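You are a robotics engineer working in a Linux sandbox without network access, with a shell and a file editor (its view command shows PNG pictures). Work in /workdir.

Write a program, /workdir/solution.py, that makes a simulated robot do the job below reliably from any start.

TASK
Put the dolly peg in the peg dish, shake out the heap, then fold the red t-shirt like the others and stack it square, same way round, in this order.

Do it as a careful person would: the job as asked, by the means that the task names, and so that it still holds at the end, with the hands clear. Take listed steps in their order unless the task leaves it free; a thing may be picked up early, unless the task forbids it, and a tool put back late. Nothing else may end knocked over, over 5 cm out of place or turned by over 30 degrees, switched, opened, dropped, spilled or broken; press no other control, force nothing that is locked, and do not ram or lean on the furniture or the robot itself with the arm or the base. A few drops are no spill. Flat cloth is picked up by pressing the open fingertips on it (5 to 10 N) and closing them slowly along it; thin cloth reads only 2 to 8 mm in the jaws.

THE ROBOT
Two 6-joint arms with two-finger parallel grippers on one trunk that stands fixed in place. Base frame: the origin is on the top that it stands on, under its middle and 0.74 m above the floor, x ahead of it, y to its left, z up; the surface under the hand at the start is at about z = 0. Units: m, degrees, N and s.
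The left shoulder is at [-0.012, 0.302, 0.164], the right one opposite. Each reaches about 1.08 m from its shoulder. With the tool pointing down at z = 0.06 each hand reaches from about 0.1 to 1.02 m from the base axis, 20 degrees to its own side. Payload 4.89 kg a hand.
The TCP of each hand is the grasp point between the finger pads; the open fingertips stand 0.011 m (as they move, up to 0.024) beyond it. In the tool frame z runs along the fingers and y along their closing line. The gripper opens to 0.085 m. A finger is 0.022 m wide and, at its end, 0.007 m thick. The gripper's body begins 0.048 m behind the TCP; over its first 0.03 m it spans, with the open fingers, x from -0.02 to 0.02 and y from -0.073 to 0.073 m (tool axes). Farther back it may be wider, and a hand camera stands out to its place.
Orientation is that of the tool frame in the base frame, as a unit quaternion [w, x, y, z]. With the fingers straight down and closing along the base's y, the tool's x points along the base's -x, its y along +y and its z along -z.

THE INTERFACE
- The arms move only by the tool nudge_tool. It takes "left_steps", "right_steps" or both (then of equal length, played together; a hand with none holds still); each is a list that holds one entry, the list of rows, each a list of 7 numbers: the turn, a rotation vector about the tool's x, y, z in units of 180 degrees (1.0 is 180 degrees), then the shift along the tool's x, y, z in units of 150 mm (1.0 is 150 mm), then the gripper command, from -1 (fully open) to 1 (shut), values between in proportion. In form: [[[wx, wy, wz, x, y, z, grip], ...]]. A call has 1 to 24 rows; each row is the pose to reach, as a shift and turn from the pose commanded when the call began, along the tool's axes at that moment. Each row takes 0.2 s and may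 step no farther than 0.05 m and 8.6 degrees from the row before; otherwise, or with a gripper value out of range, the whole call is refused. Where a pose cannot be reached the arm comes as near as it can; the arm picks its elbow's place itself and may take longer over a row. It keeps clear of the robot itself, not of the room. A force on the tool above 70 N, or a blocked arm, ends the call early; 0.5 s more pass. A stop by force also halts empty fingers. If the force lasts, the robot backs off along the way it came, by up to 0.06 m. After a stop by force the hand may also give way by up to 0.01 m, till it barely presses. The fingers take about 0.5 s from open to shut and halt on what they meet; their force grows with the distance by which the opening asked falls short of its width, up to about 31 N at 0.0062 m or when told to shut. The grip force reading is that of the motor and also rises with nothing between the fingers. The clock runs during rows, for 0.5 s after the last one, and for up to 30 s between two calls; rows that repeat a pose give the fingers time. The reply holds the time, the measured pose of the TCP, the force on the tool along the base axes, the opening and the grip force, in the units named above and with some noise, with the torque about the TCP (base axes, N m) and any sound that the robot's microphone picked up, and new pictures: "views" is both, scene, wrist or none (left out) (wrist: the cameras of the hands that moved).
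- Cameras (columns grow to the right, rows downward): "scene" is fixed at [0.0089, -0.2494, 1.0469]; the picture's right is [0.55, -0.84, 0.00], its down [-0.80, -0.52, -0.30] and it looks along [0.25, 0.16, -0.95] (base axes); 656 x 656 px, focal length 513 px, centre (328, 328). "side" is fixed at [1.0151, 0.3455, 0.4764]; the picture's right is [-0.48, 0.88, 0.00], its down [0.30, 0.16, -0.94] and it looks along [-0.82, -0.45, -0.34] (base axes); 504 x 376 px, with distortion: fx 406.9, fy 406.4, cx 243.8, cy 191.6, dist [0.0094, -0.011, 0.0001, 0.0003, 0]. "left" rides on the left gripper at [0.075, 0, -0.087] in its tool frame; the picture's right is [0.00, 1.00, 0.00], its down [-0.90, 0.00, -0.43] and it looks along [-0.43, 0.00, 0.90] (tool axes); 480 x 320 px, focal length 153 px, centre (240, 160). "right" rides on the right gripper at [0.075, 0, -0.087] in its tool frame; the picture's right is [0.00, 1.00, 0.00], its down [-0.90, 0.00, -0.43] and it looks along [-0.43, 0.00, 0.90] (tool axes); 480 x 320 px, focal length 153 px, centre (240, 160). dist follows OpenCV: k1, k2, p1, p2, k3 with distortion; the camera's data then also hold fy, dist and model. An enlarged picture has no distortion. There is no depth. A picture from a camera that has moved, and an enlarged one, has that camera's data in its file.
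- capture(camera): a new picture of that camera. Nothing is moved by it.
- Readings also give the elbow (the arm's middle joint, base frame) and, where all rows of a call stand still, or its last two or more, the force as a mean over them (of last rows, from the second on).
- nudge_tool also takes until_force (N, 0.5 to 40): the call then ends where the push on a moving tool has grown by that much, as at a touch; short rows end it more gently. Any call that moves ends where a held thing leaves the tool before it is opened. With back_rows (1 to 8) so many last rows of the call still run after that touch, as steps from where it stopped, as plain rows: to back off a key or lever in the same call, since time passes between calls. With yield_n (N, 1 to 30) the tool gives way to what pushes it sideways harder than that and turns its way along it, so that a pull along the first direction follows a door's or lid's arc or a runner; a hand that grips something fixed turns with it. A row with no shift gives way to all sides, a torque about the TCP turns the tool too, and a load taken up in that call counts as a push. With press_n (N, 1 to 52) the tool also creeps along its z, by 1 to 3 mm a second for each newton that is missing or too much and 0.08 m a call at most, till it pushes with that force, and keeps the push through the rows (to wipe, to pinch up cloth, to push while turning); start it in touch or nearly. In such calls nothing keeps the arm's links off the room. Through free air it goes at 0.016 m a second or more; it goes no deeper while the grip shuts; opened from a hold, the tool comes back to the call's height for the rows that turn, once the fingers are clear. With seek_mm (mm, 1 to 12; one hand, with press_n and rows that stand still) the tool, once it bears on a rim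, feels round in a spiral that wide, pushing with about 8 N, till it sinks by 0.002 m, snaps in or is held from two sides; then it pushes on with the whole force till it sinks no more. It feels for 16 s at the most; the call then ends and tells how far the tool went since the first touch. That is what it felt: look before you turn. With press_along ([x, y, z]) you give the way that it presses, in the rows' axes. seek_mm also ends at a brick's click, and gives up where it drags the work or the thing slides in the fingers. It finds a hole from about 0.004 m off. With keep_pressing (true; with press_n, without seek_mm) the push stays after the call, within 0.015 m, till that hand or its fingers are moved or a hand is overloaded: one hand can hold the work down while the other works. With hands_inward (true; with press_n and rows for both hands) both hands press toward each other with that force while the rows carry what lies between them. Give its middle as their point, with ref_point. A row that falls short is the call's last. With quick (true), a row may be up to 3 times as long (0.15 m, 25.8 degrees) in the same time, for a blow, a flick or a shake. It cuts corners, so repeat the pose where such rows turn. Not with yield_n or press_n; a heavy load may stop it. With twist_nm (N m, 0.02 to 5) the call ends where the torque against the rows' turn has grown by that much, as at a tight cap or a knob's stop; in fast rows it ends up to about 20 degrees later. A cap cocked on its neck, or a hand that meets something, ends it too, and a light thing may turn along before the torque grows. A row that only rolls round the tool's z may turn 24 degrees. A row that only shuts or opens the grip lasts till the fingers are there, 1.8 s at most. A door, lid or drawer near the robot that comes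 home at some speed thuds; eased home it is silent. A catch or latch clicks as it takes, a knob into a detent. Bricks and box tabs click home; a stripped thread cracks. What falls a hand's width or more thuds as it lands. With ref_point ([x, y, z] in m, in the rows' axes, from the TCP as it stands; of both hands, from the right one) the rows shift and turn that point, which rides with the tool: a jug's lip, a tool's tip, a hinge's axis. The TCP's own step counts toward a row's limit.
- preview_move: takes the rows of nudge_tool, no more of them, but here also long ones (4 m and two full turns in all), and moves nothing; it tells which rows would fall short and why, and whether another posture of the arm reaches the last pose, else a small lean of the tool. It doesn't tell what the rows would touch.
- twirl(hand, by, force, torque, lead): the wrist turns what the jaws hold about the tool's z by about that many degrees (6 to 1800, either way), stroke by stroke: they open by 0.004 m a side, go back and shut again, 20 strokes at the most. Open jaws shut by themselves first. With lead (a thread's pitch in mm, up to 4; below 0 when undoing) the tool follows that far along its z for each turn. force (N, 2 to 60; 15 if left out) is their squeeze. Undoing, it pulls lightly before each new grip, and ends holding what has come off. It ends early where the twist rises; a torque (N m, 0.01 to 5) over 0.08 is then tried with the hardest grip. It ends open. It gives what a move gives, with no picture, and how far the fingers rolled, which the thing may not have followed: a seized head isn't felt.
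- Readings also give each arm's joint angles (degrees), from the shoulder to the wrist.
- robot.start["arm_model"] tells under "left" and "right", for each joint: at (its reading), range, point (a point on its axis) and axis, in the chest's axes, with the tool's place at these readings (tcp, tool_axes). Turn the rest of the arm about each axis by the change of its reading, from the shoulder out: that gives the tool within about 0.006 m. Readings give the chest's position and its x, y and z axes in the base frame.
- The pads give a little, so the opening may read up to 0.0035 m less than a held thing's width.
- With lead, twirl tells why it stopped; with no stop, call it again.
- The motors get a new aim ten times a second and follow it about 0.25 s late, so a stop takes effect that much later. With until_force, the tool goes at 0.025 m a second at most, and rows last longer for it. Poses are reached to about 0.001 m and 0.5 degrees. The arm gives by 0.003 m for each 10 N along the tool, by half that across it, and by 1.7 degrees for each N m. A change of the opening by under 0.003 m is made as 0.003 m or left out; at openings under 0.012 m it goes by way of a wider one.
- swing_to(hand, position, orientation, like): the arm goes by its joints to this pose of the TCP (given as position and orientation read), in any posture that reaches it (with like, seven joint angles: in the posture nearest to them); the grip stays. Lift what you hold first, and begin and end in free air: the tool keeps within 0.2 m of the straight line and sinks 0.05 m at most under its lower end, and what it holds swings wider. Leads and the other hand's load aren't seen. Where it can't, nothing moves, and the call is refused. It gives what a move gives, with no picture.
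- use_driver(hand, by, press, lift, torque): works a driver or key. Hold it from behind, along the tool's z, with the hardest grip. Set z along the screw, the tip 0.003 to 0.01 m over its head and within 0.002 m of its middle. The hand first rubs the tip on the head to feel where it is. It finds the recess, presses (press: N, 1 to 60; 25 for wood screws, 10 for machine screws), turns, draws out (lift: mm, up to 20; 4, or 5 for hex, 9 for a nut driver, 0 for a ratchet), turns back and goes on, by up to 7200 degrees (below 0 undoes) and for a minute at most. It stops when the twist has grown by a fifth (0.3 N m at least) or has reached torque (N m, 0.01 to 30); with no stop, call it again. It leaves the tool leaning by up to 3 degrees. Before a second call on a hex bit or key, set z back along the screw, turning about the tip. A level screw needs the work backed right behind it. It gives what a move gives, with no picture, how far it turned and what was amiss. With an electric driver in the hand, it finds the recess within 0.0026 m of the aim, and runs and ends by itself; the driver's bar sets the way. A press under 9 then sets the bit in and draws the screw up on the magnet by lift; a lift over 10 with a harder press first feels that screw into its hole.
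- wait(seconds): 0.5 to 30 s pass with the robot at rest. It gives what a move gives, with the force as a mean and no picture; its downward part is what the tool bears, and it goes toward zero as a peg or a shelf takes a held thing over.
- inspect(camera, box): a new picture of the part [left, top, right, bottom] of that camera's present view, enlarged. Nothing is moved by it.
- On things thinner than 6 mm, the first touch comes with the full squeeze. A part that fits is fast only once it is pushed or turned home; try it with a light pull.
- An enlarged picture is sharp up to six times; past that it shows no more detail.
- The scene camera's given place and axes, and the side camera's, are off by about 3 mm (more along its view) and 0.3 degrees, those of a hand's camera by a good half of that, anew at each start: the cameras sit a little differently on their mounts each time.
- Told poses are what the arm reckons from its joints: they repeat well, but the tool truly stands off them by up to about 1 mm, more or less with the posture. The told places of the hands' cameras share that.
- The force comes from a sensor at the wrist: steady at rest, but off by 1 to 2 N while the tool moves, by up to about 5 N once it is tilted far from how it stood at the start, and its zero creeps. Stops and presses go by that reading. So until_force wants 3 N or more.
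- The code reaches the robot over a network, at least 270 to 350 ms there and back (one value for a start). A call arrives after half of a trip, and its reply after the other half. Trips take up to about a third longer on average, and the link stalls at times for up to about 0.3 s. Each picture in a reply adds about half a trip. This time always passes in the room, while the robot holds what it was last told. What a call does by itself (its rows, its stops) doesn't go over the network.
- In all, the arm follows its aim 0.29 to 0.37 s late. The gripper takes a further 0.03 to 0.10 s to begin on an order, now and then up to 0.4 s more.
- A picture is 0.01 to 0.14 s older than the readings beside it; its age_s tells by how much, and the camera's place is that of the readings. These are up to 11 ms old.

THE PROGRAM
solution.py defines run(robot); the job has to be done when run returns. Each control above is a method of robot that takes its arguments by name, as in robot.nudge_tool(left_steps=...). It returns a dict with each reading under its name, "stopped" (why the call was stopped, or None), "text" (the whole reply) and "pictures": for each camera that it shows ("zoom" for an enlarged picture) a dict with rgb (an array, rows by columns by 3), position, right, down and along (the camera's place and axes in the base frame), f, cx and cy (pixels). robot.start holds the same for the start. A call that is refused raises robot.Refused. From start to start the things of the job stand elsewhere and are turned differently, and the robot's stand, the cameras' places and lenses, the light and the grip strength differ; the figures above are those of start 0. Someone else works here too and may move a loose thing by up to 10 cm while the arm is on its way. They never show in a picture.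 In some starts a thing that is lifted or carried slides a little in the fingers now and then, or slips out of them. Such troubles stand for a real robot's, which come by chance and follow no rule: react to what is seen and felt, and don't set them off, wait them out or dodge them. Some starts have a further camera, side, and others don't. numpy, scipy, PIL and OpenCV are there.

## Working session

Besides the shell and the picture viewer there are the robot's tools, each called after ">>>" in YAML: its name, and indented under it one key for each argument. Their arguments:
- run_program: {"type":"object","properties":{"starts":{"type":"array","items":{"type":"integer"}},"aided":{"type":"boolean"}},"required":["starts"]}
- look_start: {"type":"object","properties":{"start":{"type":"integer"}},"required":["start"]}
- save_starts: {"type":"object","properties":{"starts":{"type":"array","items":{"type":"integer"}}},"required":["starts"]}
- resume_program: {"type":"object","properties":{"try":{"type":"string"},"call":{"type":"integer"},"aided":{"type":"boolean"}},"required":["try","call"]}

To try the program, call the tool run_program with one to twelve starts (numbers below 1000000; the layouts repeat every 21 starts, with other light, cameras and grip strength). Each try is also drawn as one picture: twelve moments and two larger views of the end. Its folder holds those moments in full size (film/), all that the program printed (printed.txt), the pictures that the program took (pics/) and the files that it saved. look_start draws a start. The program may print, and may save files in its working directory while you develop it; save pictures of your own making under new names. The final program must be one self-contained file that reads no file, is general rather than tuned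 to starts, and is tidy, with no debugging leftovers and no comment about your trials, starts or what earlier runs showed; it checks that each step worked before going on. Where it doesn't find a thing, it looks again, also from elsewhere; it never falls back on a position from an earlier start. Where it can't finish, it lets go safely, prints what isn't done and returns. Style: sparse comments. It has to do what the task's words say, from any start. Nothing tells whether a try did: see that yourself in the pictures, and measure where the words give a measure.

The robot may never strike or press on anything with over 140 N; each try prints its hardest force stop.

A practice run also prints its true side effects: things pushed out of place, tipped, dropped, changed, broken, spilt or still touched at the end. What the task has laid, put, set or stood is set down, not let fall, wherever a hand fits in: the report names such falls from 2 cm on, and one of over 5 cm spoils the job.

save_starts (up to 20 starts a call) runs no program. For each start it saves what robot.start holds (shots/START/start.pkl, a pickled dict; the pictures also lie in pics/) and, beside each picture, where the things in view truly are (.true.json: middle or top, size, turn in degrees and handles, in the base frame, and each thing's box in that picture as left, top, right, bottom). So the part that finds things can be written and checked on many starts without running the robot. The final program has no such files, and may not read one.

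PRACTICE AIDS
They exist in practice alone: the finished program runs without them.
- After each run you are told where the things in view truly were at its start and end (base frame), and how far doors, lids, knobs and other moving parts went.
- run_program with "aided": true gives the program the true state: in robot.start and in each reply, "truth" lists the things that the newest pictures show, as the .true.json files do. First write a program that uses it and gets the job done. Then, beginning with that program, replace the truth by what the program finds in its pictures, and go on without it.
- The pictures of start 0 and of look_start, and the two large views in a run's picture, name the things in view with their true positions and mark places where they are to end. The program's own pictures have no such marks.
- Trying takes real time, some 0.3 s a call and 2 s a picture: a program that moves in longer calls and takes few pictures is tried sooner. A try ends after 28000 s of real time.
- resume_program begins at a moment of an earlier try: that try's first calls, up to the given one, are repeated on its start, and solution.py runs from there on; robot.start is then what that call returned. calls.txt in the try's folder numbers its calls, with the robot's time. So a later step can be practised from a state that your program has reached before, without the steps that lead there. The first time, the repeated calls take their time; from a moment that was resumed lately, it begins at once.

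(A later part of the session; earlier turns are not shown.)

```bash
cd /workdir && sed -n 255,340p src/g_job.py
```

```text
        self.hands.carry([hold.at(hold.middle, 0.04, hold.line), hold.at(over, top - 0.12, hold.line), hold.at(over, top, hold.line),
                          hold.at(start, top, line)], rest=3 * (not shake))
        if hold.width < width - 0.015:
            hold.width = self.hands.stretch(width + 0.01)
            log('   stretched', round(hold.width, 3))  #DBG
            self.hands.carry([hold.at(start, top, line)])
        if shake:
            self.hands.shake(HANDS)
        hold.width += 0.01 * (not shake)
        stops = [hold.at(site.world((-short, 0)), z, line) for short, z in (
            (depth + 0.04, depth + 0.02), (depth + 0.028, depth - 0.04), (0.18, 0.15), (0.09, 0.075), (0.035, 0.03), (0, 0.013))]
        self.hands.carry(stops, rest=1)
        self.hands.release(dict.fromkeys(HANDS, site.axes[0]))

    def shares(self, grips):
        """Both ways to share two grips between the hands: cost, grips (left, right), their points, and +1 if as given."""
        for kept in (1, -1):
            pair = np.array([point for point, _ in grips[::kept]])
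            yield self.sites.pair_cost(*pair), grips[::kept], pair, kept

    def lay_anyhow(self, grips, kind, depth, width):
        plans = []
        for (cost, share, pair, _), order in itertools.product(self.shares(grips), (1, -1)):
            hopeful = kind == "shoulder" and order == self.handed
            more, site = self.site(kind, order, pair, order if kind == "shoulder" else None, hopeful)
            plans.append((cost + more - 15 * hopeful, share, site, order))
        log(kind, [round(p[0]) for p in plans])  #DBG
        self.lay(*min(plans, key=first)[1:], depth, width, shake=kind == "ends")

    @staticmethod
    def tip(outline, way):
        point = outline.farthest(way)
        out = outline.outward(point)
        return point - 0.016 * out, across(out)

    @staticmethod
    def grip(outline, lie, name, side, misses=0, beyond=0.0):
        """Where to pinch the edge by a corner of the hem, or at or beyond a shoulder, and the way out there."""
        if name == "hem":
            corner = mark(name, side)
            out, aside = (unit(lie.world(corner) - lie.world(corner - step)) for step in ((-0.01, 0), (0, 0.01 * side)))
            return outline.farthest(out + aside, lie.world(corner), 0.05) - (0.009 + 0.008 * misses) * out - 0.018 * aside, out
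        point = outline.nearest(lie.world(mark(name, side) + beyond * unit(mark("tip", side) - mark(name, side))))
        out = outline.outward(point)
        return point - (0.007 + 0.008 * misses) * out, out

    def free(self, outline, lie, name, side):
        """Whether a point of the pattern shows at the outline with no far-off layer under or over it."""
        spot = mark(name, side)
        alone = lie.cover(spot) > 0.02 or abs(spot @ lie.normal - lie.offset) < 0.04
        return alone and abs(outline.depth(lie.world(spot))) < 0.035

    def corner(self, outline):
        """A jutting point of the outline that is easy to reach, with some chance in the choice; on the pile, the middle."""
        ring = outline.ring[::4]
        if self.room.clear(ring).max() < 0.03:
            return outline.centre, self.pile.axes[1]
        sharp = norm(ring - (np.roll(ring, 4, 0) + np.roll(ring, -4, 0)) / 2)
        score = 3 * sharp + norm(ring - outline.centre) + self.rng.uniform(0, 0.06, len(ring))
        score -= 0.004 * np.minimum(*[self.sites.effort(h, ring) for h in HANDS])
        score -= 6 * (lack(self.room.clear(ring), 0.05) + lack(self.room.inside(ring), 0.015))
        convex = cv2.convexHull(ring.astype(np.float32), returnPoints=False)[:, 0]
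        point = ring[convex[score[convex].argmax()]]
        out = outline.outward(point)
        return point - 0.016 * out, across(out)

    def stacking_stops(self, hold, handed, along=0.07, aside=0.0):
        """Poses that lay a folded shirt on the pile, fold first, when it is held so far from its middle."""
        line, hang = Hold.uncrossed(self.pile.angle - 90 * handed), along + self.pile_size[0] / 2
        return [hold.at(self.pile.world((along - short, aside)), PILE_TOP + height, line)
                for short, height in ((hang + 0.012, hang + 0.06), (hang + 0.012, hang + 0.015), (hang - 0.012, hang - 0.035), (0.095, 0.1), (0, 0.02))]

    def handedness(self):
        """+1 if the left hand had better bring the wearer's left shoulder to the pile, else -1."""
        costs = {}
        for handed, flips in itertools.product((1, -1), itertools.product((0, 1), repeat=2)):
            spots = self.pile.world(abreast(0, 0.13, -handed))
            picks = {h: pose(spot, 0, self.hands.yaws(h, spot, self.pile.axes[1])[flip]) for h, spot, flip in zip(HANDS, spots, flips)}
            costs[handed, flips] = self.hands.cost(self.stacking_stops(Hold(picks, 10), handed)[::2])
        log('handedness', np.round(list(costs.values())))  #DBG
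        return min(costs, key=costs.get)[0]

    def turn_face_down(self, outline, lie, face, misses, beyonds):
        """Lays the shirt, whose upper face is known, a step nearer to lying ready to fold."""
        wanted, plans = self.handed, []
        grips = [self.grip(outline, lie, "shoulder", side, misses, beyond) for side, beyond in zip((1, -1), beyonds)]
```

```bash
cd /workdir && cat m.py mock.py lg.sh t13.py t20.py t21.py zs.py; ls runs | tail -30
```

```text
from mock import *
import solution, traceback
solution.VAR['print']=len(sys.argv)<3 or sys.argv[2]=='v'
solution.VAR['mock']=1; solution.VAR['cycles']=int(os.environ.get('CYC',1))
if not solution.VAR['print']: solution.log=lambda *a:solution._LOG.append(' '.join(map(str,a)))
for i in map(int,sys.argv[1].split(',')):
    solution._LOG.clear()
    m=Mock(i,layout(i),verbose=solution.VAR['print']); t=time.time()
    try: solution.run(m)
    except Exception: traceback.print_exc()
    L=solution._LOG
    print('==',i,'cpu %.0f sim %.0f'%(time.time()-t,m.t),' '.join(l.split()[0] for l in L if not l.startswith((' ','see'))),[l for l in L if l.startswith("hande")],m.warn[:2],sorted(set(w[1][:9] for w in m.warn)),len(m.warn),flush=True)
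    open('v/mock%d.txt'%i,'w').write('\n'.join(L))
m.sheet(6,36)
from dev import *
from scipy.spatial.transform import Rotation as R
from scipy.spatial import Delaunay
import scipy.sparse as sp
from scipy.sparse.csgraph import shortest_path
G=use('a_head','b_arms','c_view','d_shirt'); norm,unit,towards,across,at_height,Frame,View=[G[k] for k in 'norm unit towards across at_height Frame View'.split()]
class Refused(Exception): pass
class Cloth:
    def __init__(s,rng):
        P=G['PATTERN']; o=G['Outline'](P); B=[]
        for a,b in zip(P,np.roll(P,-1,0)):
            n=max(1,int(round(norm(b-a)/.022))); B+=[a+(b-a)*k/n for k in range(n)]
        I=[(x,y+.011*(i%2)) for i,x in enumerate(np.arange(0,.44,.019)) for y in np.arange(-.242,.24,.022)]
        U=np.array(B+[p for p in I if o.depth(p)>.011]); T=Delaunay(U).simplices
        T=T[[o.depth(U[t].mean(0))>.001 for t in T]]
        E=np.unique(np.sort(np.vstack([T[:,[0,1]],T[:,[1,2]],T[:,[0,2]]]),1),axis=0)
        s.U,s.T,s.E=U,T,E; s.L=norm(U[E[:,0]]-U[E[:,1]]); n=len(U)
        s.D=sp.csr_matrix((np.r_[np.ones(len(E)),-np.ones(len(E))],(np.r_[np.arange(len(E)),np.arange(len(E))],E.T.ravel())),(len(E),n))
        s.Dt=(sp.diags(1.5/np.asarray(abs(s.D).sum(0)).ravel())@s.D.T).tocsr()
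        d=norm(U[:,None]-U); s.geo=shortest_path(np.where(d<.06,d,0))
        s.X=at_height(U,0); s.V=0*s.X; s.rng=rng; s.held={}; s.still=0
    def step(s,grips,floor,n=8,dt=.025):
        if not s.held and s.still>3: return
        s.still=0 if s.held else s.still+1
        for k in range(n):
            X0=s.X; X=X0+(s.V*.7+[0,0,-4*dt])*dt+s.rng.normal(0,1e-4,X0.shape)*[.2,.2,1]
            fl=floor(X0[:,:2]); pins=[]
            for h,(ids,off) in s.held.items():
                a,b=grips[h]; pins.append((ids,a+(b-a)*(k+1)/n+off))
            for it in range(14):
                d=s.D@X; l=np.sqrt((d*d).sum(1))+1e-9
                X=X-s.Dt@(d*(1-s.L/l)[:,None])*.9
                if it%5==0:
                    for ids,p in pins:
                        r=X-p[0]; l=norm(r)+1e-9; X=p[0]+r*np.minimum(1,s.geo[ids[0]]*1.01/l)[:,None]
                for ids,p in pins: X[ids]=p
                pen=np.maximum(fl-X[:,2],0); X[:,2]+=pen
                m=X[:,:2]-X0[:,:2]; X[:,:2]-=m*np.minimum(1,.8*pen/(norm(m)+1e-9))[:,None]
            s.V=(X-X0)/dt; s.X=X
class Mock:
    Refused=Refused
    def __init__(s,i,lay,flat=None,seed=0,verbose=True):
        st=load(i); s.rng=np.random.default_rng(seed+i); s.lay=lay; s.t=0; s.n=0; s.warn=[]; s.verbose=verbose; s.cloth_t=0
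        s.p={h:np.array(st[h+'_position'],float) for h in ('left','right')}
        s.R={h:R.from_quat(np.roll(st[h+'_orientation'],-1)) for h in s.p}; s.o={h:.085 for h in s.p}
        s.scene=st['pictures']['scene']; s.c=Cloth(s.rng); s.pegheld=None; s.frames=[]; s.st=st
        s.start=st; s.A=G['Arms'](s); c=s.c
        if flat: c.X=at_height(Frame(flat[:2],flat[2]).world((c.U-G['MIDDLE'])*(1,flat[3])),0)
        else:
            c.X=at_height(Frame(lay['heap'],s.rng.uniform(0,360)).world(c.U-G['MIDDLE']),0); k=s.rng.integers(len(c.U)); c.held={'left':([k],np.zeros((1,3)))}
            way=np.vstack([np.linspace(c.X[k],[*lay['heap'],.55],14),np.linspace([*lay['heap'],.55],[*lay['heap'],.02],24)+s.rng.normal(0,.015,(24,3))])
            for a,b in zip(way,way[1:]): c.step({'left':(a,b)},lambda p:0*p[:,0])
            c.held={}; c.X=at_height(lay['heap']+(c.U-G['MIDDLE'])*.38@Frame((0,0),s.rng.uniform(0,360)).axes,0); c.V*=0; c.still=10
        s.start={**st,**s.reply(),'pictures':{k:s.render(k) for k in ('scene','left','right')}}
    def w(s,t):
        s.warn.append((s.n,t))
        if s.verbose: print('   MOCK',s.n,t)
    def floor(s,p):
        l=np.abs(Frame(s.lay['pile'][:2],s.lay['pile'][2]).local(p)); return .05*((l[:,0]<.115)&(l[:,1]<.095))
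    def reply(s,stopped=None,text=''):
        s.n+=1; r=dict(time_s=round(s.t,1),stopped=stopped,text=text,pictures={})
        for h in s.p:
            o=s.o[h] if s.o[h]>.016 else .016 if s.pegheld and s.pegheld[0]==h else max(s.o[h],.003*(h in s.c.held))
            r.update({h+'_position':s.p[h].round(4).tolist(),h+'_orientation':np.roll(s.R[h].as_quat(),1).tolist(),h+'_opening':o,h+'_wrist_force':[0,0,0],h+'_grasp_force':0})
        return r
    def poses(s):
        s.A.now.update(s.reply()); s.n-=1
        for h in s.p: s.A.sent[h][6]=s.o[h]; s.A.reread(h)
        return s.A.sent
    def nudge_tool(s,left_steps=None,right_steps=None,quick=False,press_n=None,until_force=None,views=None,**kw):
        rows={h:np.array(v[0]) for h,v in (('left',left_steps),('right',right_steps)) if v}
        n=len(next(iter(rows.values()))); assert 1<=n<=24 and all(len(r)==n for r in rows.values())
        goal={h:(s.p[h]+s.R[h].apply(r[:,3:6]*.15),s.R[h]*R.from_rotvec(r[:,:3]*np.pi),(1-r[:,6])/2*.085) for h,r in rows.items()}
        for h,r in rows.items():
            k=3 if quick else 1; q=R.from_rotvec(np.vstack([[0,0,0],r[:,:3]])*np.pi)
            if norm(np.diff(np.vstack([[0,0,0],r[:,3:6]]),axis=0)).max()*.15>.05*k or np.degrees((q[:-1].inv()*q[1:]).magnitude()).max()>8.6*k or abs(r[:,6]).max()>1: raise Refused('row')
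        stopped=None; c=s.c; sink=dict.fromkeys(rows,0)
        for k in range(n):
            tip=lambda h:s.p[h]+s.R[h].apply([0,0,.02]); old={h:tip(h) for h in s.p}
            for h,(P,Q,O) in goal.items():
                s.R[h]=Q[k]; s.p[h]=P[k].copy(); was=s.o[h]; s.o[h]=O[k]
                ground=s.floor(P[k][None,:2])[0]; low=P[k][2]+Q[k].apply([0,0,0.023])[2]-abs(Q[k].apply([0,1,0])[2])*O[k]/2-ground
                if press_n and low<.08: s.p[h]+=Q[k].apply([0,0,1])*(low-.002)/-Q[k].apply([0,0,1])[2]
                elif low<-.002 and not until_force: s.w('%s tips %.3f under'%(h,low))
                elif low<.002 and until_force and P[k][2]<old[h][2]+.02: s.p[h][2]-=low; stopped='the force on the tool changed by as much as was asked'
                if O[k]<.012<=was:
                    l=s.R[h].inv().apply(c.X-tip(h)); ids=np.nonzero((abs(l[:,0])<.014)&(abs(l[:,1])<.0175)&(l[:,2]<.012))[0]
                    if len(ids): ids=ids[np.argsort(norm(l[ids]))]; c.held[h]=(ids,(c.X[ids]-tip(h))*.3); old[h]=tip(h); s.X0=c.X.copy(); s.top=0; s.p0=tip(h)
                    elif norm(tip(h)[:2]-s.lay['peg'][:2])<.03 and s.p[h][2]<.04: s.pegheld=(h,s.lay['peg'][2]-s.poses()[h][3])
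                if O[k]>.012 and h in c.held: s.ideal({g:tip(g) for g in c.held}); c.held={}
                if O[k]>.018 and s.pegheld and s.pegheld[0]==h: s.pegheld=None
            if s.pegheld: h=s.pegheld[0]; s.lay['peg']=[*tip(h)[:2],s.poses()[h][3]+s.pegheld[1]]
            c.step({h:(old[h],tip(h)) for h in s.p},s.floor); s.t+=.2; s.cloth_t+=.2*(c.still<4)
            s.top=max(getattr(s,'top',0),*[s.p[g][2] for g in c.held],0)
            ps=s.poses(); gap=s.A.clearance({})[0]
            if gap<0: s.w('gap %.3f'%gap)
            for h in rows:
                if s.A.arm[h].slack(ps[h])[0]<-.02: s.w(h+' reach %s'%ps[h].round(2).tolist())
                if abs(ps[h][3]-s.A.arm[h].solve(ps[h])['swing'][0])>170: s.w(h+' twist')
            if len(c.held)==2:
                over=norm(tip('left')-tip('right'))-c.geo[np.ix_(c.held['left'][0],c.held['right'][0])].min()
                if until_force and over>0: stopped='the force on the tool changed by as much as was asked'
                if over>.05: s.w('overstretched %.3f'%over)
            if stopped: break
        if not c.held and c.still==9:
            off=[p for p in c.X if G['Outline'](s.lay['table']).depth(p[:2])<-.04] ; c.still=10
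            if off: s.w('over edge %d'%len(off))
        s.t+=.8
        return s.reply(stopped)
    def ideal(s,tips):
        c=s.c; T=[t[:2] for t in tips.values()]; ids=[c.held[g][0][0] for g in tips]
        if len(T)==1 and s.top<.2:
            n=unit(T[0]-s.p0[:2]); m=(T[0]+s.p0[:2])/2; X=s.X0[:,:2]; d=np.minimum((X-m)@n,0); X=X-2*d[:,None]*n
        elif s.top<.24:
            n=unit(T[-1]-s.p0[:2]); m=(T[-1]+s.p0[:2])/2; X=s.X0[:,:2]; d=np.minimum((X-m)@n,0); X=X-2*d[:,None]*n
        elif len(T)==1:
            a=unit(c.X[:,:2].mean(0)-T[0]); r=c.U-c.U[ids[0]]; far=unit(r[norm(r).argmax()]); X=T[0]+norm(r)[:,None]*a*.98+(r@across(far))[:,None]*across(a)*.4
        else:
            if s.floor(np.array(T)).any():
                F=Frame(s.lay['pile'][:2],s.lay['pile'][2]); u=c.U.copy(); u[:,1]=np.clip(u[:,1],-.094,.094)*np.sign((c.U[ids[0],1]-c.U[ids[1],1])*(F.local(T[0])-F.local(T[1]))[1]); u[:,0]=abs(u[:,0]-.21)-.112
                c.X=at_height(F.world(u),.05+.02*(c.U[:,0]>.21)); c.V*=0; c.still=9; return
            e=unit(T[0]-T[1]); m=(T[0]+T[1])/2; n=across(e); n*=np.sign((c.X[:,:2].mean(0)-m)@n); A,B=c.U[ids]; r=c.U-(A+B)/2; ee=unit(A-B); d=r@across(ee); d*=np.sign(d.mean())
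            if d.min()<-.075: d=abs(d)
            X=m+(r@ee)[:,None]*e+d[:,None]*n
        c.X=at_height(X,s.floor(X)); c.V*=0; c.still=9
    def wait(s,seconds): s.t+=seconds; return s.reply()
    def cam(s,name):
        if name in('scene','side'): return {k:s.scene[k] for k in s.scene if k!='rgb'},(656,656)
        q=s.R[name]
        return dict(position=s.p[name]+q.apply([.075,0,-.087]),right=q.apply([0,1,0]),down=q.apply(unit([-.9,0,-.43])),along=q.apply(unit([-.43,0,.9])),f=153,cx=240,cy=160),(480,320)
    def render(s,name,box=None):
        c,(W,H)=s.cam(name)
        if box is not None:
            assert all(isinstance(b,int) for b in box) and 0<=box[0]<box[2]<=W and 0<=box[1]<box[3]<=H,box
            k=min(W/(box[2]-box[0]),H/(box[3]-box[1])); c.update(f=c['f']*k,cx=W/2+(c['cx']-(box[0]+box[2])/2)*k,cy=H/2+(c['cy']-(box[1]+box[3])/2)*k)
        im=np.full((H,W,3),(150,135,120),np.uint8); c['rgb']=im; v=View(c); L=s.lay
        def px(P): return np.int32(np.clip(v.pixel(P),-2e4,2e4)*16)
        def poly(P,col,z=None):
            P=P if z is None else at_height(P,z); d=(P-v.position)@v.axes[2]
            if d.max()<.03: return
            if d.min()<.03:
                Q=[]
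                for a,b,u,w in zip(P,np.roll(P,-1,0),d-.03,np.roll(d,-1)-.03):
                    if u>0: Q.append(a)
                    if u*w<0: Q.append(a+(b-a)*u/(u-w))
                P=np.array(Q)
            cv2.fillPoly(im,[px(P)],col,shift=4)
        rect=lambda q,a,b:Frame(q[:2],q[2]).world(np.array([[1,1],[1,-1],[-1,-1],[-1,1]])*(a/2,b/2))
        poly(L['table'],(95,125,150),0); poly(rect(L['pile'],.246,.216),(150,100,60),.008); poly(rect(L['pile'],.229,.189),(20,50,80),.028); poly(rect(L['pile'],.229,.189),(160,130,35),.045)
        arc=lambda a,b:np.c_[-a*np.cos(np.linspace(-1.4,1.4,16)),b*np.sin(np.linspace(-1.4,1.4,16))]
        poly(Frame(L['pile'][:2],L['pile'][2]).world(np.vstack([arc(.066,.06),arc(.062,.056)[::-1]])+[.111,0]),(130,105,28),.048)
        if 'board' in L: poly(rect(L['board'],.251,.072),(75,100,80),.008)
        poly(rect(L['dish'],.125,.066),(200,200,195),.03); poly(rect(L['dish'],.115,.056),(160,160,155),.03); poly(rect(L['peg'],.097,.016),(190,165,120),.016+(s.p[s.pegheld[0]][2]-.016 if s.pegheld else 0))
        X=s.c.X
        for t in s.c.T: poly(X[t],(150,55,48))
        k=np.argmin(norm(s.c.U[s.c.T].mean(1)-[.37,0])); t=s.c.T[k]; a,b=s.c.U[t[1:]]-s.c.U[t[0]]
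        if np.cross(X[t[1]]-X[t[0]],X[t[2]]-X[t[0]])@(v.position-X[t[0]])*(a[0]*b[1]-a[1]*b[0])>0:
            from scipy.interpolate import LinearNDInterpolator as LI
            poly(np.nan_to_num(LI(s.c.U,X)(np.vstack([arc(.066,.06)[1:-1],arc(.062,.056)[-2:0:-1]])+[.424,0])),(120,43,38))
        ps=s.poses()
        for h in s.p:
            A,B,_=s.A.arm[h].capsules(ps[h])
            for j,(a,b,r) in enumerate(zip(A[0],B[0],G['Arm'].RADII)):
                if h==name and j>6: continue
                for p in np.linspace(a,b,14):
                    d=(p-v.position)@v.axes[2]
                    if d>.08: cv2.circle(im,tuple(int(t) for t in px(p)),int(16*v.f*r*.9/d),(110,150,180) if j<4 else (50,50,50),-1,shift=4)
        if name in s.p: poly(s.p[name]+s.R[name].apply([[0,.02+s.o[name]/2,.015],[0,-.02-s.o[name]/2,.015],[.02,-.08,-.07],[.02,.08,-.07]]),(15,15,15))
        c['rgb']=np.clip(im+s.rng.normal(0,2,im.shape),0,255).astype(np.uint8); s.t+=.4
        return c
    def capture(s,camera): return {**s.reply(),'pictures':{camera:s.render(camera)}}
    def inspect(s,camera,box):
        p=s.render(camera,box); s.frames.append((s.n,p)); return {**s.reply(),'pictures':{'zoom':p}}
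    def sheet(s,n=6,last=24):
        ims=[]
        for k,p in s.frames[-last:]:
            im=cv2.resize(p['rgb'][...,::-1],(300,int(300*p['rgb'].shape[0]/p['rgb'].shape[1]))); cv2.putText(im,str(k),(3,14),0,.5,(0,255,255),1); ims.append(im)
        cv2.imwrite('v/a.jpg',sheet(ims,n))
def layout(i):
    L=json.load(open('lay2.json'))[str(i%21)]; L['table']=np.array(L['table']); L['pile'][2]+=90; L.pop('board',None); return L
# lg.sh run start
grep -v "score\|peg plan\|costs\|pinched" runs/$1_start$2/log.txt | cut -c1-${3:-200}
import glob,cv2,sys,os
from tools import *
ims=[]
for s in sys.argv[2].split(','):
    r=f'runs/{sys.argv[1]}_start{s}'
    fs=sorted(glob.glob(r+'/pics/*zoom.png'))[-int(sys.argv[3]):]
    for f in fs:
        im=cv2.imread(f); k=300/max(im.shape[:2]); im=cv2.resize(im,None,fx=k,fy=k,interpolation=cv2.INTER_AREA)
        cv2.putText(im,s+':'+os.path.basename(f)[:3],(3,14),0,.5,(0,255,255),1); ims.append(im)
cv2.imwrite('v/a.jpg',sheet(ims,int(sys.argv[3])),[1,88])
from dev import *
import solution as S, re, pickle
S.VAR['print']=1
out=[]
for s in sys.argv[2].split(','):
    r=f'runs/{sys.argv[1]}_start{s}'
    fs=sorted(glob.glob(r+'/pics/*zoom.png')); B={}
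    for f in fs:
        v=S.View(loadpic(f))
        if v.position[0]>0.9: continue
        for z in (0.018,0.068):
            os_=v.outlines(v.red(),z)
            if os_ and os_[0].area>0.02: B[f,z]=np.hstack(os_[0].box())
    L=open(r+'/log.txt').read().split('\n'); n=0
    for i,l in enumerate(L):
        if not l.startswith('folded'): continue
        j=i-1
        while not L[j].startswith('see'): j-=1
        m=re.search(r', ([\d.]+)\)\]',L[j]); top=float(m.group(1)) if m else 0
        box=np.array([float(x) for x in re.search(r'\[(.*?)\]',L[j]).group(1).split()])
        p=np.array([float(x) for x in re.search(r'\[(.*?)\] (-?\d+)',l).group(1).split()]+[float(re.search(r'\] (-?\d+)',l).group(1))])
        f,z=min(B,key=lambda k:np.abs(B[k]-box)[[0,1,3,4]].sum()+1e-3*abs(B[k][2]-box[2]))
        out.append(dict(s=s,n=n,pile=int(z>0.03),top=top,p=p,f=f,f2=fs[min(fs.index(f)+1,len(fs)-1)],line=l)); n+=1
pickle.dump(out,open('v/pk.pkl','wb')); print(len(out))
from dev import *
import pickle
from scipy import ndimage
G=use('a_head','b_arms','c_view','d_shirt'); globals().update({k:G[k] for k in ('View','Frame','Package','lattice')})
D=pickle.load(open('v/pk.pkl','rb')); R=[]
for d in D:
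    if d['pile']!=int(sys.argv[1]): continue
    v=View(loadpic(d['f'])); z=0.068 if d['pile'] else 0.018
    P=Package(v,v.outlines(v.red(),z)[0],d['p'][2],z+0.007)
    g=P.frame.world(lattice(np.arange(0.15,-0.15,-0.001),np.arange(0.13,-0.13,-0.001)))
    im=np.uint8(np.clip(v.sample(v.rgb[...,::-1],g,z+0.007)*1.3,0,255))
    cv2.putText(im,'%s.%d %.3f  %d x %d'%(d['s'],d['n']//2,d['top'],*(P.size*1000)),(3,14),0,.5,(255,255,255),1)
    cv2.putText(im,'c%.0f n%.0f %+.0f j%.0f f%.0f'%(P.creases*1000,P.collar*1000,P.collar_aside*1000,P.jut*1000,P.fill*100),(3,294),0,.6,(0,255,255),2)
    cv2.circle(im,(int(130-P.collar_aside*1000),110),2,(0,255,0),-1)
    R.append((P.creases,d['top'],im))
R.sort(key=lambda r:r[0])
cv2.imwrite('v/a.jpg',sheet([r[2] for r in R],6),[1,88])
import sys,glob,cv2,os
from tools import *
# zs.py run_start first_call ncol size [last]
run=sys.argv[1]; a=int(sys.argv[2]); n=int(sys.argv[3]); h=int(sys.argv[4]); b=int(sys.argv[5]) if len(sys.argv)>5 else 9999
T={int(l.split()[0]):l.split()[1] for l in open(f'runs/{run}/calls.txt')}
ims=[]
for f in sorted(glob.glob(f'runs/{run}/pics/*zoom.png')):
    k=int(os.path.basename(f)[:3])
    if not a<=k<=b: continue
    im=cv2.imread(f); s=h/max(im.shape[:2]); im=cv2.resize(im,None,fx=s,fy=s,interpolation=cv2.INTER_AREA)
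    cv2.putText(im,f'{k} t{T.get(k)}',(3,14),0,.5,(0,255,255),1); ims.append(im)
cv2.imwrite('v/a.jpg',sheet(ims,n),[1,88]); print(len(ims))
015_start3
015_start5
015_start6
015_start8
016_start3
017_start10
018_start0
018_start1
018_start10
018_start12
018_start15
018_start17
018_start2
018_start20
018_start3
018_start5
018_start6
018_start8
019_start21
019_start22
019_start23
019_start25
019_start26
019_start28
019_start30
019_start31
019_start34
019_start35
019_start36
019_start41
```

```bash
cd /workdir && for s in 21 22 23 25 26 28 30 31 34 35 36 41; do echo "== $s"; grep -E "^(REACH|VARIANT|strip|RESULT|folded)" runs/019_start$s/log.txt | cut -c1-150 | sed -e "s/'//g"; done | head -230
```

```text
== 21
VARIANT {sleeves: 1, lean: 20, sidelean: 30, out: 0.025, depth: 0.007}
REACH [0.248 0.185] face -1 lays 0
REACH [0.2   0.218] face -1 lays 1
REACH [0.209 0.203] face -1 lays 2
== 22
VARIANT {sleeves: 0, lean: 50, sidelean: 0, out: 0.04, depth: 0.013}
REACH [0.242 0.241] face -1 lays 1
strip [-0.012  0.524 -0.002  0.435] [0.172 0.173 0.175 0.176 0.176 0.178 0.178 0.178 0.179 0.176 0.173 0.174 0.174 0.173 0.17 ]
folded [0.487 0.354] 429 size [0.205 0.187] fill 0.93 jut 0.005 collar 0.056
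folded [ 0.54  -0.218] 182 size [0.216 0.216] fill 0.80 jut 0.009 collar 0.067
RESULT [0.016 0.014] 1 [-0.012  0.026]
VARIANT {sleeves: 1, lean: 50, sidelean: 0, out: 0.025, depth: 0.007}
REACH [0.19  0.221] face 1 lays 0
REACH [0.217 0.205] face 1 lays 2
REACH [0.23  0.209] face -1 lays 3
strip [-0.01  -0.704  0.007  0.425] [0.161 0.165 0.171 0.174 0.178 0.18  0.181 0.182 0.181 0.182 0.18  0.179 0.176 0.174 0.177]
folded [0.329 0.164] 218 size [0.204 0.192] fill 0.88 jut 0.007 collar 0.070
folded [ 0.552 -0.202] 187 size [0.196 0.202] fill 0.89 jut 0.004 collar 0.067
RESULT [ 0.008 -0.003] 6 [-0.032  0.012]
VARIANT {sleeves: 0, lean: 20, sidelean: 0, out: 0.025, depth: 0.007}
REACH [0.203 0.2  ] face -1 lays 0
REACH [0.213 0.209] face -1 lays 1
REACH [0.21  0.213] face -1 lays 2
strip [-0.007  0.837  0.001  0.43 ] [0.185 0.186 0.185 0.184 0.183 0.181 0.179 0.178 0.179 0.179 0.18  0.181 0.184 0.183 0.181]
folded [0.325 0.132] 221 size [0.225 0.191] fill 0.88 jut 0.009 collar 0.079
folded [ 0.558 -0.205] 186 size [0.225 0.193] fill 0.92 jut 0.002 collar 0.072
RESULT [-0.003  0.002] 4 [-0.004  0.003]
== 23
VARIANT {sleeves: 1, lean: 20, sidelean: 30, out: 0.025, depth: 0.007}
REACH [0.225 0.205] face 1 lays 0
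REACH [0.227 0.232] face -1 lays 1
REACH [0.234 0.214] face -1 lays 2
strip [-0.012 -0.957  0.001  0.43 ] [0.156 0.161 0.163 0.162 0.165 0.166 0.169 0.169 0.169 0.169 0.166 0.165 0.165 0.169 0.166]
folded [0.494 0.085] 246 size [0.212 0.172] fill 0.91 jut 0.006 collar 0.058
folded [ 0.29 -0.2 ] 136 size [0.219 0.176] fill 0.88 jut 0.007 collar 0.068
RESULT [-0.004  0.004] 1 [-0.007 -0.013]
VARIANT {sleeves: 0, lean: 20, sidelean: 0, out: 0.04, depth: 0.013}
REACH [0.21  0.195] face 1 lays 0
REACH [0.251 0.239] face -1 lays 1
strip [-0.008 -0.8    0.001  0.431] [0.163 0.164 0.165 0.163 0.164 0.163 0.161 0.16  0.16  0.157 0.156 0.157 0.153 0.151 0.147]
folded [0.515 0.093] 245 size [0.226 0.167] fill 0.88 jut 0.002 collar 0.076
folded [ 0.287 -0.217] 132 size [0.215 0.173] fill 0.92 jut 0.001 collar 0.065
RESULT [-0.014  0.019] -3 [-0.013 -0.016]
VARIANT {sleeves: 1, lean: 20, sidelean: 30, out: 0.04, depth: 0.007}
REACH [0.233 0.184] face 1 lays 0
REACH [0.175 0.234] face -1 lays 1
REACH [0.174 0.237] face -1 lays 2
REACH [0.174 0.235] face -1 lays 3
REACH [0.213 0.212] face -1 lays 3
REACH [0.243 0.23 ] face -1 lays 4
strip [-0.005 -2.61  -0.     0.431] [0.177 0.178 0.179 0.181 0.181 0.181 0.181 0.182 0.179 0.176 0.173 0.17  0.168 0.17  0.168]
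folded [0.499 0.248] 506 size [0.207 0.184] fill 0.92 jut 0.003 collar 0.055
folded [ 0.287 -0.198] 138 size [0.216 0.195] fill 0.88 jut 0.007 collar 0.079
RESULT [-0.     0.005] 3 [-0.011  0.007]
== 25
VARIANT {sleeves: 1, lean: 35, sidelean: 0, out: 0.04, depth: 0.013}
REACH [0.178 0.19 ] face 1 lays 2
REACH [0.215 0.184] face -1 lays 3
REACH [0.217 0.227] face -1 lays 4
strip [-0.013 -0.216  0.001  0.438] [0.164 0.167 0.171 0.175 0.179 0.181 0.183 0.184 0.184 0.183 0.181 0.18  0.181 0.183 0.18 ]
folded [0.419 0.091] 227 size [0.216 0.183] fill 0.89 jut 0.006 collar 0.064
folded [ 0.247 -0.234] 147 size [0.222 0.194] fill 0.89 jut 0.003 collar 0.076
RESULT [0.005 0.003] 4 [-0.004  0.005]
VARIANT {sleeves: 0, lean: 20, sidelean: 0, out: 0.04, depth: 0.013}
REACH [0.238 0.206] face 1 lays 0
REACH [0.234 0.214] face -1 lays 1
REACH [0.213 0.245] face 1 lays 2
REACH [0.245 0.235] face -1 lays 3
strip [-0.007  0.143 -0.001  0.428] [0.165 0.166 0.169 0.172 0.173 0.175 0.175 0.176 0.175 0.174 0.172 0.171 0.168 0.165 0.165]
folded [0.418 0.125] 226 size [0.204 0.18 ] fill 0.90 jut 0.007 collar 0.076
folded [ 0.245 -0.236] 148 size [0.211 0.183] fill 0.88 jut 0.005 collar 0.040
RESULT [0.004 0.004] 5 [-0.016 -0.005]
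VARIANT {sleeves: 1, lean: 20, sidelean: 0, out: 0.04, depth: 0.013}
REACH [0.202 0.237] face -1 lays 0
REACH [0.207 0.237] face -1 lays 1
REACH [0.207 0.24 ] face -1 lays 2
REACH [0.209 0.24 ] face -1 lays 3
strip [-0.011 -1.52  -0.001  0.435] [0.16  0.162 0.163 0.165 0.165 0.166 0.166 0.165 0.165 0.164 0.162 0.161 0.161 0.161 0.161]
folded [0.406 0.113] 225 size [0.217 0.171] fill 0.89 jut 0.004 collar 0.048
folded [ 0.249 -0.233] 144 size [0.22  0.178] fill 0.90 jut 0.004 collar 0.071
RESULT [0.002 0.001] 1 [-0.006 -0.01 ]
== 26
VARIANT {sleeves: 0, lean: 50, sidelean: 0, out: 0.04, depth: 0.013}
REACH [0.184 0.178] face -1 lays 1
REACH [0.215 0.246] face -1 lays 2
strip [ 0.001 -0.214 -0.007  0.438] [0.163 0.168 0.174 0.178 0.181 0.184 0.185 0.187 0.186 0.185 0.185 0.186 0.185 0.183 0.175]
folded [0.532 0.483] 515 size [0.218 0.195] fill 0.88 jut 0.006 collar 0.044
folded [0.388 0.045] 132 size [0.219 0.198] fill 0.87 jut 0.008 collar 0.070
RESULT [0.003 0.003] -2 [-0.01   0.009]
VARIANT {sleeves: 1, lean: 35, sidelean: 0, out: 0.025, depth: 0.007}
REACH [0.189 0.195] face 1 lays 1
REACH [0.232 0.236] face 1 lays 2
REACH [0.243 0.24 ] face 1 lays 3
REACH [0.244 0.248] face -1 lays 4
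REACH [0.215 0.249] face -1 lays 5
strip [ 0.012 -4.396 -0.     0.432] [0.156 0.165 0.172 0.176 0.18  0.184 0.185 0.185 0.183 0.179 0.176 0.17  0.169 0.169 0.168]
folded [0.552 0.483] 521 size [0.212 0.192] fill 0.92 jut 0.002 collar 0.068
folded [0.387 0.05 ] 132 size [0.216 0.198] fill 0.88 jut 0.008 collar 0.072
RESULT [0.008 0.001] -1 [-0.012  0.008]
VARIANT {sleeves: 0, lean: 50, sidelean: 30, out: 0.025, depth: 0.007}
REACH [0.185 0.222] face 1 lays 0
REACH [0.235 0.168] face -1 lays 1
REACH [0.238 0.196] face -1 lays 2
REACH [0.221 0.228] face -1 lays 3
strip [ 0.003 -1.206 -0.002  0.434] [0.187 0.191 0.193 0.194 0.193 0.192 0.192 0.191 0.189 0.185 0.184 0.183 0.182 0.181 0.176]
folded [0.545 0.489] 514 size [0.216 0.197] fill 0.92 jut 0.002 collar 0.060
folded [0.391 0.048] 134 size [0.216 0.205] fill 0.92 jut 0.003 collar 0.062
RESULT [ 0.002 -0.001] 1 [-0.012  0.016]
== 28
VARIANT {sleeves: 0, lean: 35, sidelean: 30, out: 0.025, depth: 0.007}
REACH [0.199 0.205] face -1 lays 0
REACH [0.212 0.222] face -1 lays 1
REACH [0.229 0.227] face -1 lays 2
strip [ 0.002 -1.436 -0.     0.433] [0.198 0.199 0.2   0.2   0.199 0.195 0.193 0.193 0.191 0.189 0.185 0.186 0.183 0.181 0.172]
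folded [0.298 0.16 ] 221 size [0.227 0.206] fill 0.88 jut 0.003 collar 0.061
folded [ 0.599 -0.184] 177 size [0.246 0.288] fill 0.69 jut 0.025 collar 0.063
RESULT [-0.018  0.002] 1 [0.016 0.097]
VARIANT {sleeves: 1, lean: 50, sidelean: 30, out: 0.04, depth: 0.013}
REACH [0.228 0.203] face 1 lays 0
REACH [0.196 0.202] face -1 lays 2
REACH [0.242 0.22 ] face -1 lays 3
strip [-0.009 -0.945  0.002  0.434] [0.175 0.177 0.178 0.181 0.182 0.184 0.184 0.183 0.18  0.18  0.177 0.175 0.175 0.173 0.171]
folded [0.434 0.29 ] 518 size [0.22  0.187] fill 0.87 jut 0.007 collar 0.025
folded [ 0.582 -0.186] 179 size [0.225 0.194] fill 0.89 jut 0.006 collar 0.080
RESULT [-0.001  0.005] 3 [-0.006  0.002]
VARIANT {sleeves: 0, lean: 20, sidelean: 0, out: 0.04, depth: 0.013}
REACH [0.183 0.23 ] face 1 lays 0
REACH [0.25  0.224] face 1 lays 1
REACH [0.241 0.217] face -1 lays 1
REACH [0.244 0.224] face -1 lays 2
strip [ 0.005 -1.305  0.001  0.43 ] [0.19  0.19  0.19  0.19  0.189 0.189 0.186 0.184 0.183 0.179 0.177 0.176 0.174 0.17  0.16 ]
folded [0.307 0.169] 219 size [0.224 0.197] fill 0.90 jut 0.003 collar 0.067
folded [ 0.593 -0.189] 175 size [0.226 0.197] fill 0.89 jut 0.003 collar 0.080
RESULT [-0.013  0.008] -1 [-0.004  0.006]
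== 30
VARIANT {sleeves: 0, lean: 20, sidelean: 0, out: 0.04, depth: 0.013}
REACH [0.224 0.245] face 1 lays 0
REACH [0.238 0.196] face 1 lays 1
REACH [0.198 0.195] face -1 lays 2
REACH [0.233 0.215] face -1 lays 3
strip [-0.011  1.047 -0.     0.433] [0.173 0.177 0.177 0.176 0.175 0.175 0.175 0.174 0.174 0.173 0.173 0.174 0.175 0.176 0.174]
folded [0.449 0.101] 231 size [0.215 0.182] fill 0.91 jut 0.005 collar 0.064
folded [ 0.287 -0.192] 135 size [0.214 0.185] fill 0.90 jut 0.004 collar 0.061
RESULT [-0.001 -0.   ] 1 [-0.015 -0.006]
VARIANT {sleeves: 1, lean: 35, sidelean: 0, out: 0.04, depth: 0.007}
REACH [0.198 0.178] face 1 lays 1
REACH [0.164 0.209] face -1 lays 2
REACH [0.158 0.22 ] face 1 lays 3
REACH [0.233 0.214] face -1 lays 4
REACH [0.242 0.232] face -1 lays 5
strip [-0.01  -1.265  0.002  0.432] [0.166 0.167 0.171 0.173 0.174 0.175 0.175 0.176 0.175 0.172 0.17  0.169 0.167 0.169 0.172]
folded [0.44  0.123] 219 size [0.224 0.198] fill 0.81 jut 0.009 collar 0.046
folded [ 0.285 -0.2  ] 134 size [0.237 0.235] fill 0.78 jut 0.016 collar 0.060
RESULT [-0.005  0.006] 0 [0.008 0.045]
VARIANT {sleeves: 0, lean: 20, sidelean: 30, out: 0.025, depth: 0.007}
REACH [0.197 0.205] face -1 lays 0
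REACH [0.213 0.189] face -1 lays 1
REACH [0.209 0.246] face -1 lays 2
REACH [0.212 0.246] face -1 lays 3
strip [-0.021  0.86  -0.001  0.433] [0.164 0.164 0.166 0.168 0.17  0.17  0.169 0.168 0.167 0.167 0.165 0.164 0.162 0.162 0.162]
folded [0.419 0.132] 221 size [0.226 0.185] fill 0.83 jut 0.015 collar 0.058
folded [ 0.291 -0.19 ] 130 size [0.228 0.189] fill 0.83 jut 0.011 collar 0.078
RESULT [ 0.003 -0.006] 4 [-0.002 -0.003]
== 31
VARIANT {sleeves: 1, lean: 35, sidelean: 30, out: 0.025, depth: 0.013}
REACH [0.199 0.227] face 1 lays 0
REACH [0.232 0.238] face -1 lays 1
REACH [0.239 0.243] face -1 lays 2
strip [-0.014 -0.438  0.001  0.431] [0.16  0.163 0.164 0.166 0.167 0.168 0.168 0.168 0.168 0.167 0.167 0.165 0.164 0.163 0.161]
folded [0.415 0.118] 224 size [0.203 0.176] fill 0.88 jut 0.005 collar 0.055
folded [ 0.205 -0.261] 147 size [0.214 0.178] fill 0.91 jut 0.005 collar 0.066
RESULT [0.007 0.003] 2 [-0.011 -0.009]
VARIANT {sleeves: 0, lean: 35, sidelean: 30, out: 0.025, depth: 0.013}
REACH [0.204 0.25 ] face 1 lays 0
REACH [0.227 0.225] face -1 lays 1
REACH [0.214 0.232] face -1 lays 2
strip [-0.006 -0.963  0.001  0.429] [0.168 0.166 0.169 0.171 0.172 0.171 0.171 0.169 0.167 0.164 0.163 0.161 0.158 0.157 0.152]
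folded [0.422 0.091] 229 size [0.216 0.171] fill 0.89 jut 0.002 collar 0.063
folded [ 0.212 -0.265] 152 size [0.212 0.182] fill 0.87 jut 0.006 collar 0.071
RESULT [-0.001  0.003] 7 [-0.015 -0.006]
VARIANT {sleeves: 1, lean: 35, sidelean: 30, out: 0.04, depth: 0.013}
REACH [0.232 0.174] face -1 lays 0
REACH [0.24  0.235] face -1 lays 1
REACH [0.241 0.254] face -1 lays 2
strip [-0.016 -0.103  0.004  0.425] [0.161 0.161 0.164 0.166 0.166 0.168 0.169 0.17  0.17  0.168 0.166 0.163 0.163 0.164 0.164]
folded [0.41  0.117] 222 size [0.215 0.176] fill 0.91 jut 0.006 collar 0.072
folded [ 0.213 -0.26 ] 148 size [0.219 0.182] fill 0.89 jut 0.006 collar 0.065
RESULT [0.001 0.003] 4 [-0.007 -0.008]
== 34
VARIANT {sleeves: 0, lean: 20, sidelean: 0, out: 0.025, depth: 0.007}
REACH [0.214 0.2  ] face 1 lays 0
REACH [0.226 0.25 ] face -1 lays 1
REACH [0.234 0.247] face -1 lays 2
strip [-0.014  1.914 -0.001  0.428] [0.178 0.182 0.184 0.186 0.187 0.188 0.186 0.185 0.184 0.183 0.182 0.181 0.18  0.178 0.175]
folded [0.372 0.17 ] 224 size [0.21  0.187] fill 0.91 jut 0.002 collar 0.065
folded [ 0.58  -0.232] 182 size [0.208 0.192] fill 0.89 jut 0.006 collar 0.073
RESULT [0.006 0.001] 6 [-0.02   0.002]
VARIANT {sleeves: 1, lean: 20, sidelean: 0, out: 0.025, depth: 0.007}
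REACH [0.252 0.194] face -1 lays 0
REACH [0.254 0.219] face -1 lays 1
strip [-0.005 -2.403  0.001  0.429] [0.168 0.163 0.168 0.17  0.171 0.169 0.169 0.168 0.167 0.163 0.161 0.158 0.158 0.158 0.157]
folded [0.392 0.139] 228 size [0.22  0.178] fill 0.90 jut 0.005 collar 0.067
folded [ 0.592 -0.235] 171 size [0.234 0.206] fill 0.85 jut 0.003 collar 0.067
RESULT [-0.005  0.004] -5 [0.006 0.017]
VARIANT {sleeves: 0, lean: 20, sidelean: 0, out: 0.025, depth: 0.007}
REACH [0.174 0.207] face 1 lays 0
REACH [0.206 0.187] face -1 lays 1
REACH [0.243 0.215] face -1 lays 2
strip [-0.008  0.547 -0.002  0.43 ] [0.164 0.165 0.169 0.174 0.177 0.178 0.179 0.18  0.18  0.18  0.178 0.179 0.178 0.176 0.173]
folded [0.385 0.15 ] 225 size [0.218 0.185] fill 0.91 jut 0.003 collar 0.069
folded [ 0.583 -0.23 ] 179 size [0.218 0.19 ] fill 0.90 jut 0.004 collar 0.068
RESULT [ 0.004 -0.   ] 2 [-0.01   0.001]
== 35
VARIANT {sleeves: 1, lean: 20, sidelean: 0, out: 0.04, depth: 0.013}
REACH [0.176 0.246] face -1 lays 0
REACH [0.184 0.239] face -1 lays 1
REACH [0.208 0.249] face -1 lays 2
REACH [0.204 0.25 ] face -1 lays 3
strip [-0.012 -1.076  0.001  0.436] [0.163 0.164 0.166 0.167 0.169 0.17  0.172 0.173 0.174 0.173 0.171 0.169 0.168 0.168 0.167]
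folded [0.417 0.115] 223 size [0.224 0.19 ] fill 0.91 jut 0.005 collar 0.065
folded [ 0.247 -0.232] 145 size [0.226 0.205] fill 0.89 jut 0.005 collar 0.057
RESULT [0.002 0.004] 3 [0.001 0.018]
VARIANT {sleeves: 0, lean: 50, sidelean: 30, out: 0.025, depth: 0.007}
REACH [0.184 0.176] face -1 lays 0
REACH [0.19  0.169] face -1 lays 1
REACH [0.208 0.185] face -1 lays 2
REACH [0.219 0.241] face -1 lays 3
strip [-0.012  0.947 -0.003  0.434] [0.171 0.176 0.179 0.18  0.18  0.179 0.179 0.178 0.179 0.178 0.179 0.18  0.181 0.18  0.177]
folded [0.42  0.099] 227 size [0.212 0.178] fill 0.94 jut 0.001 collar 0.063
```

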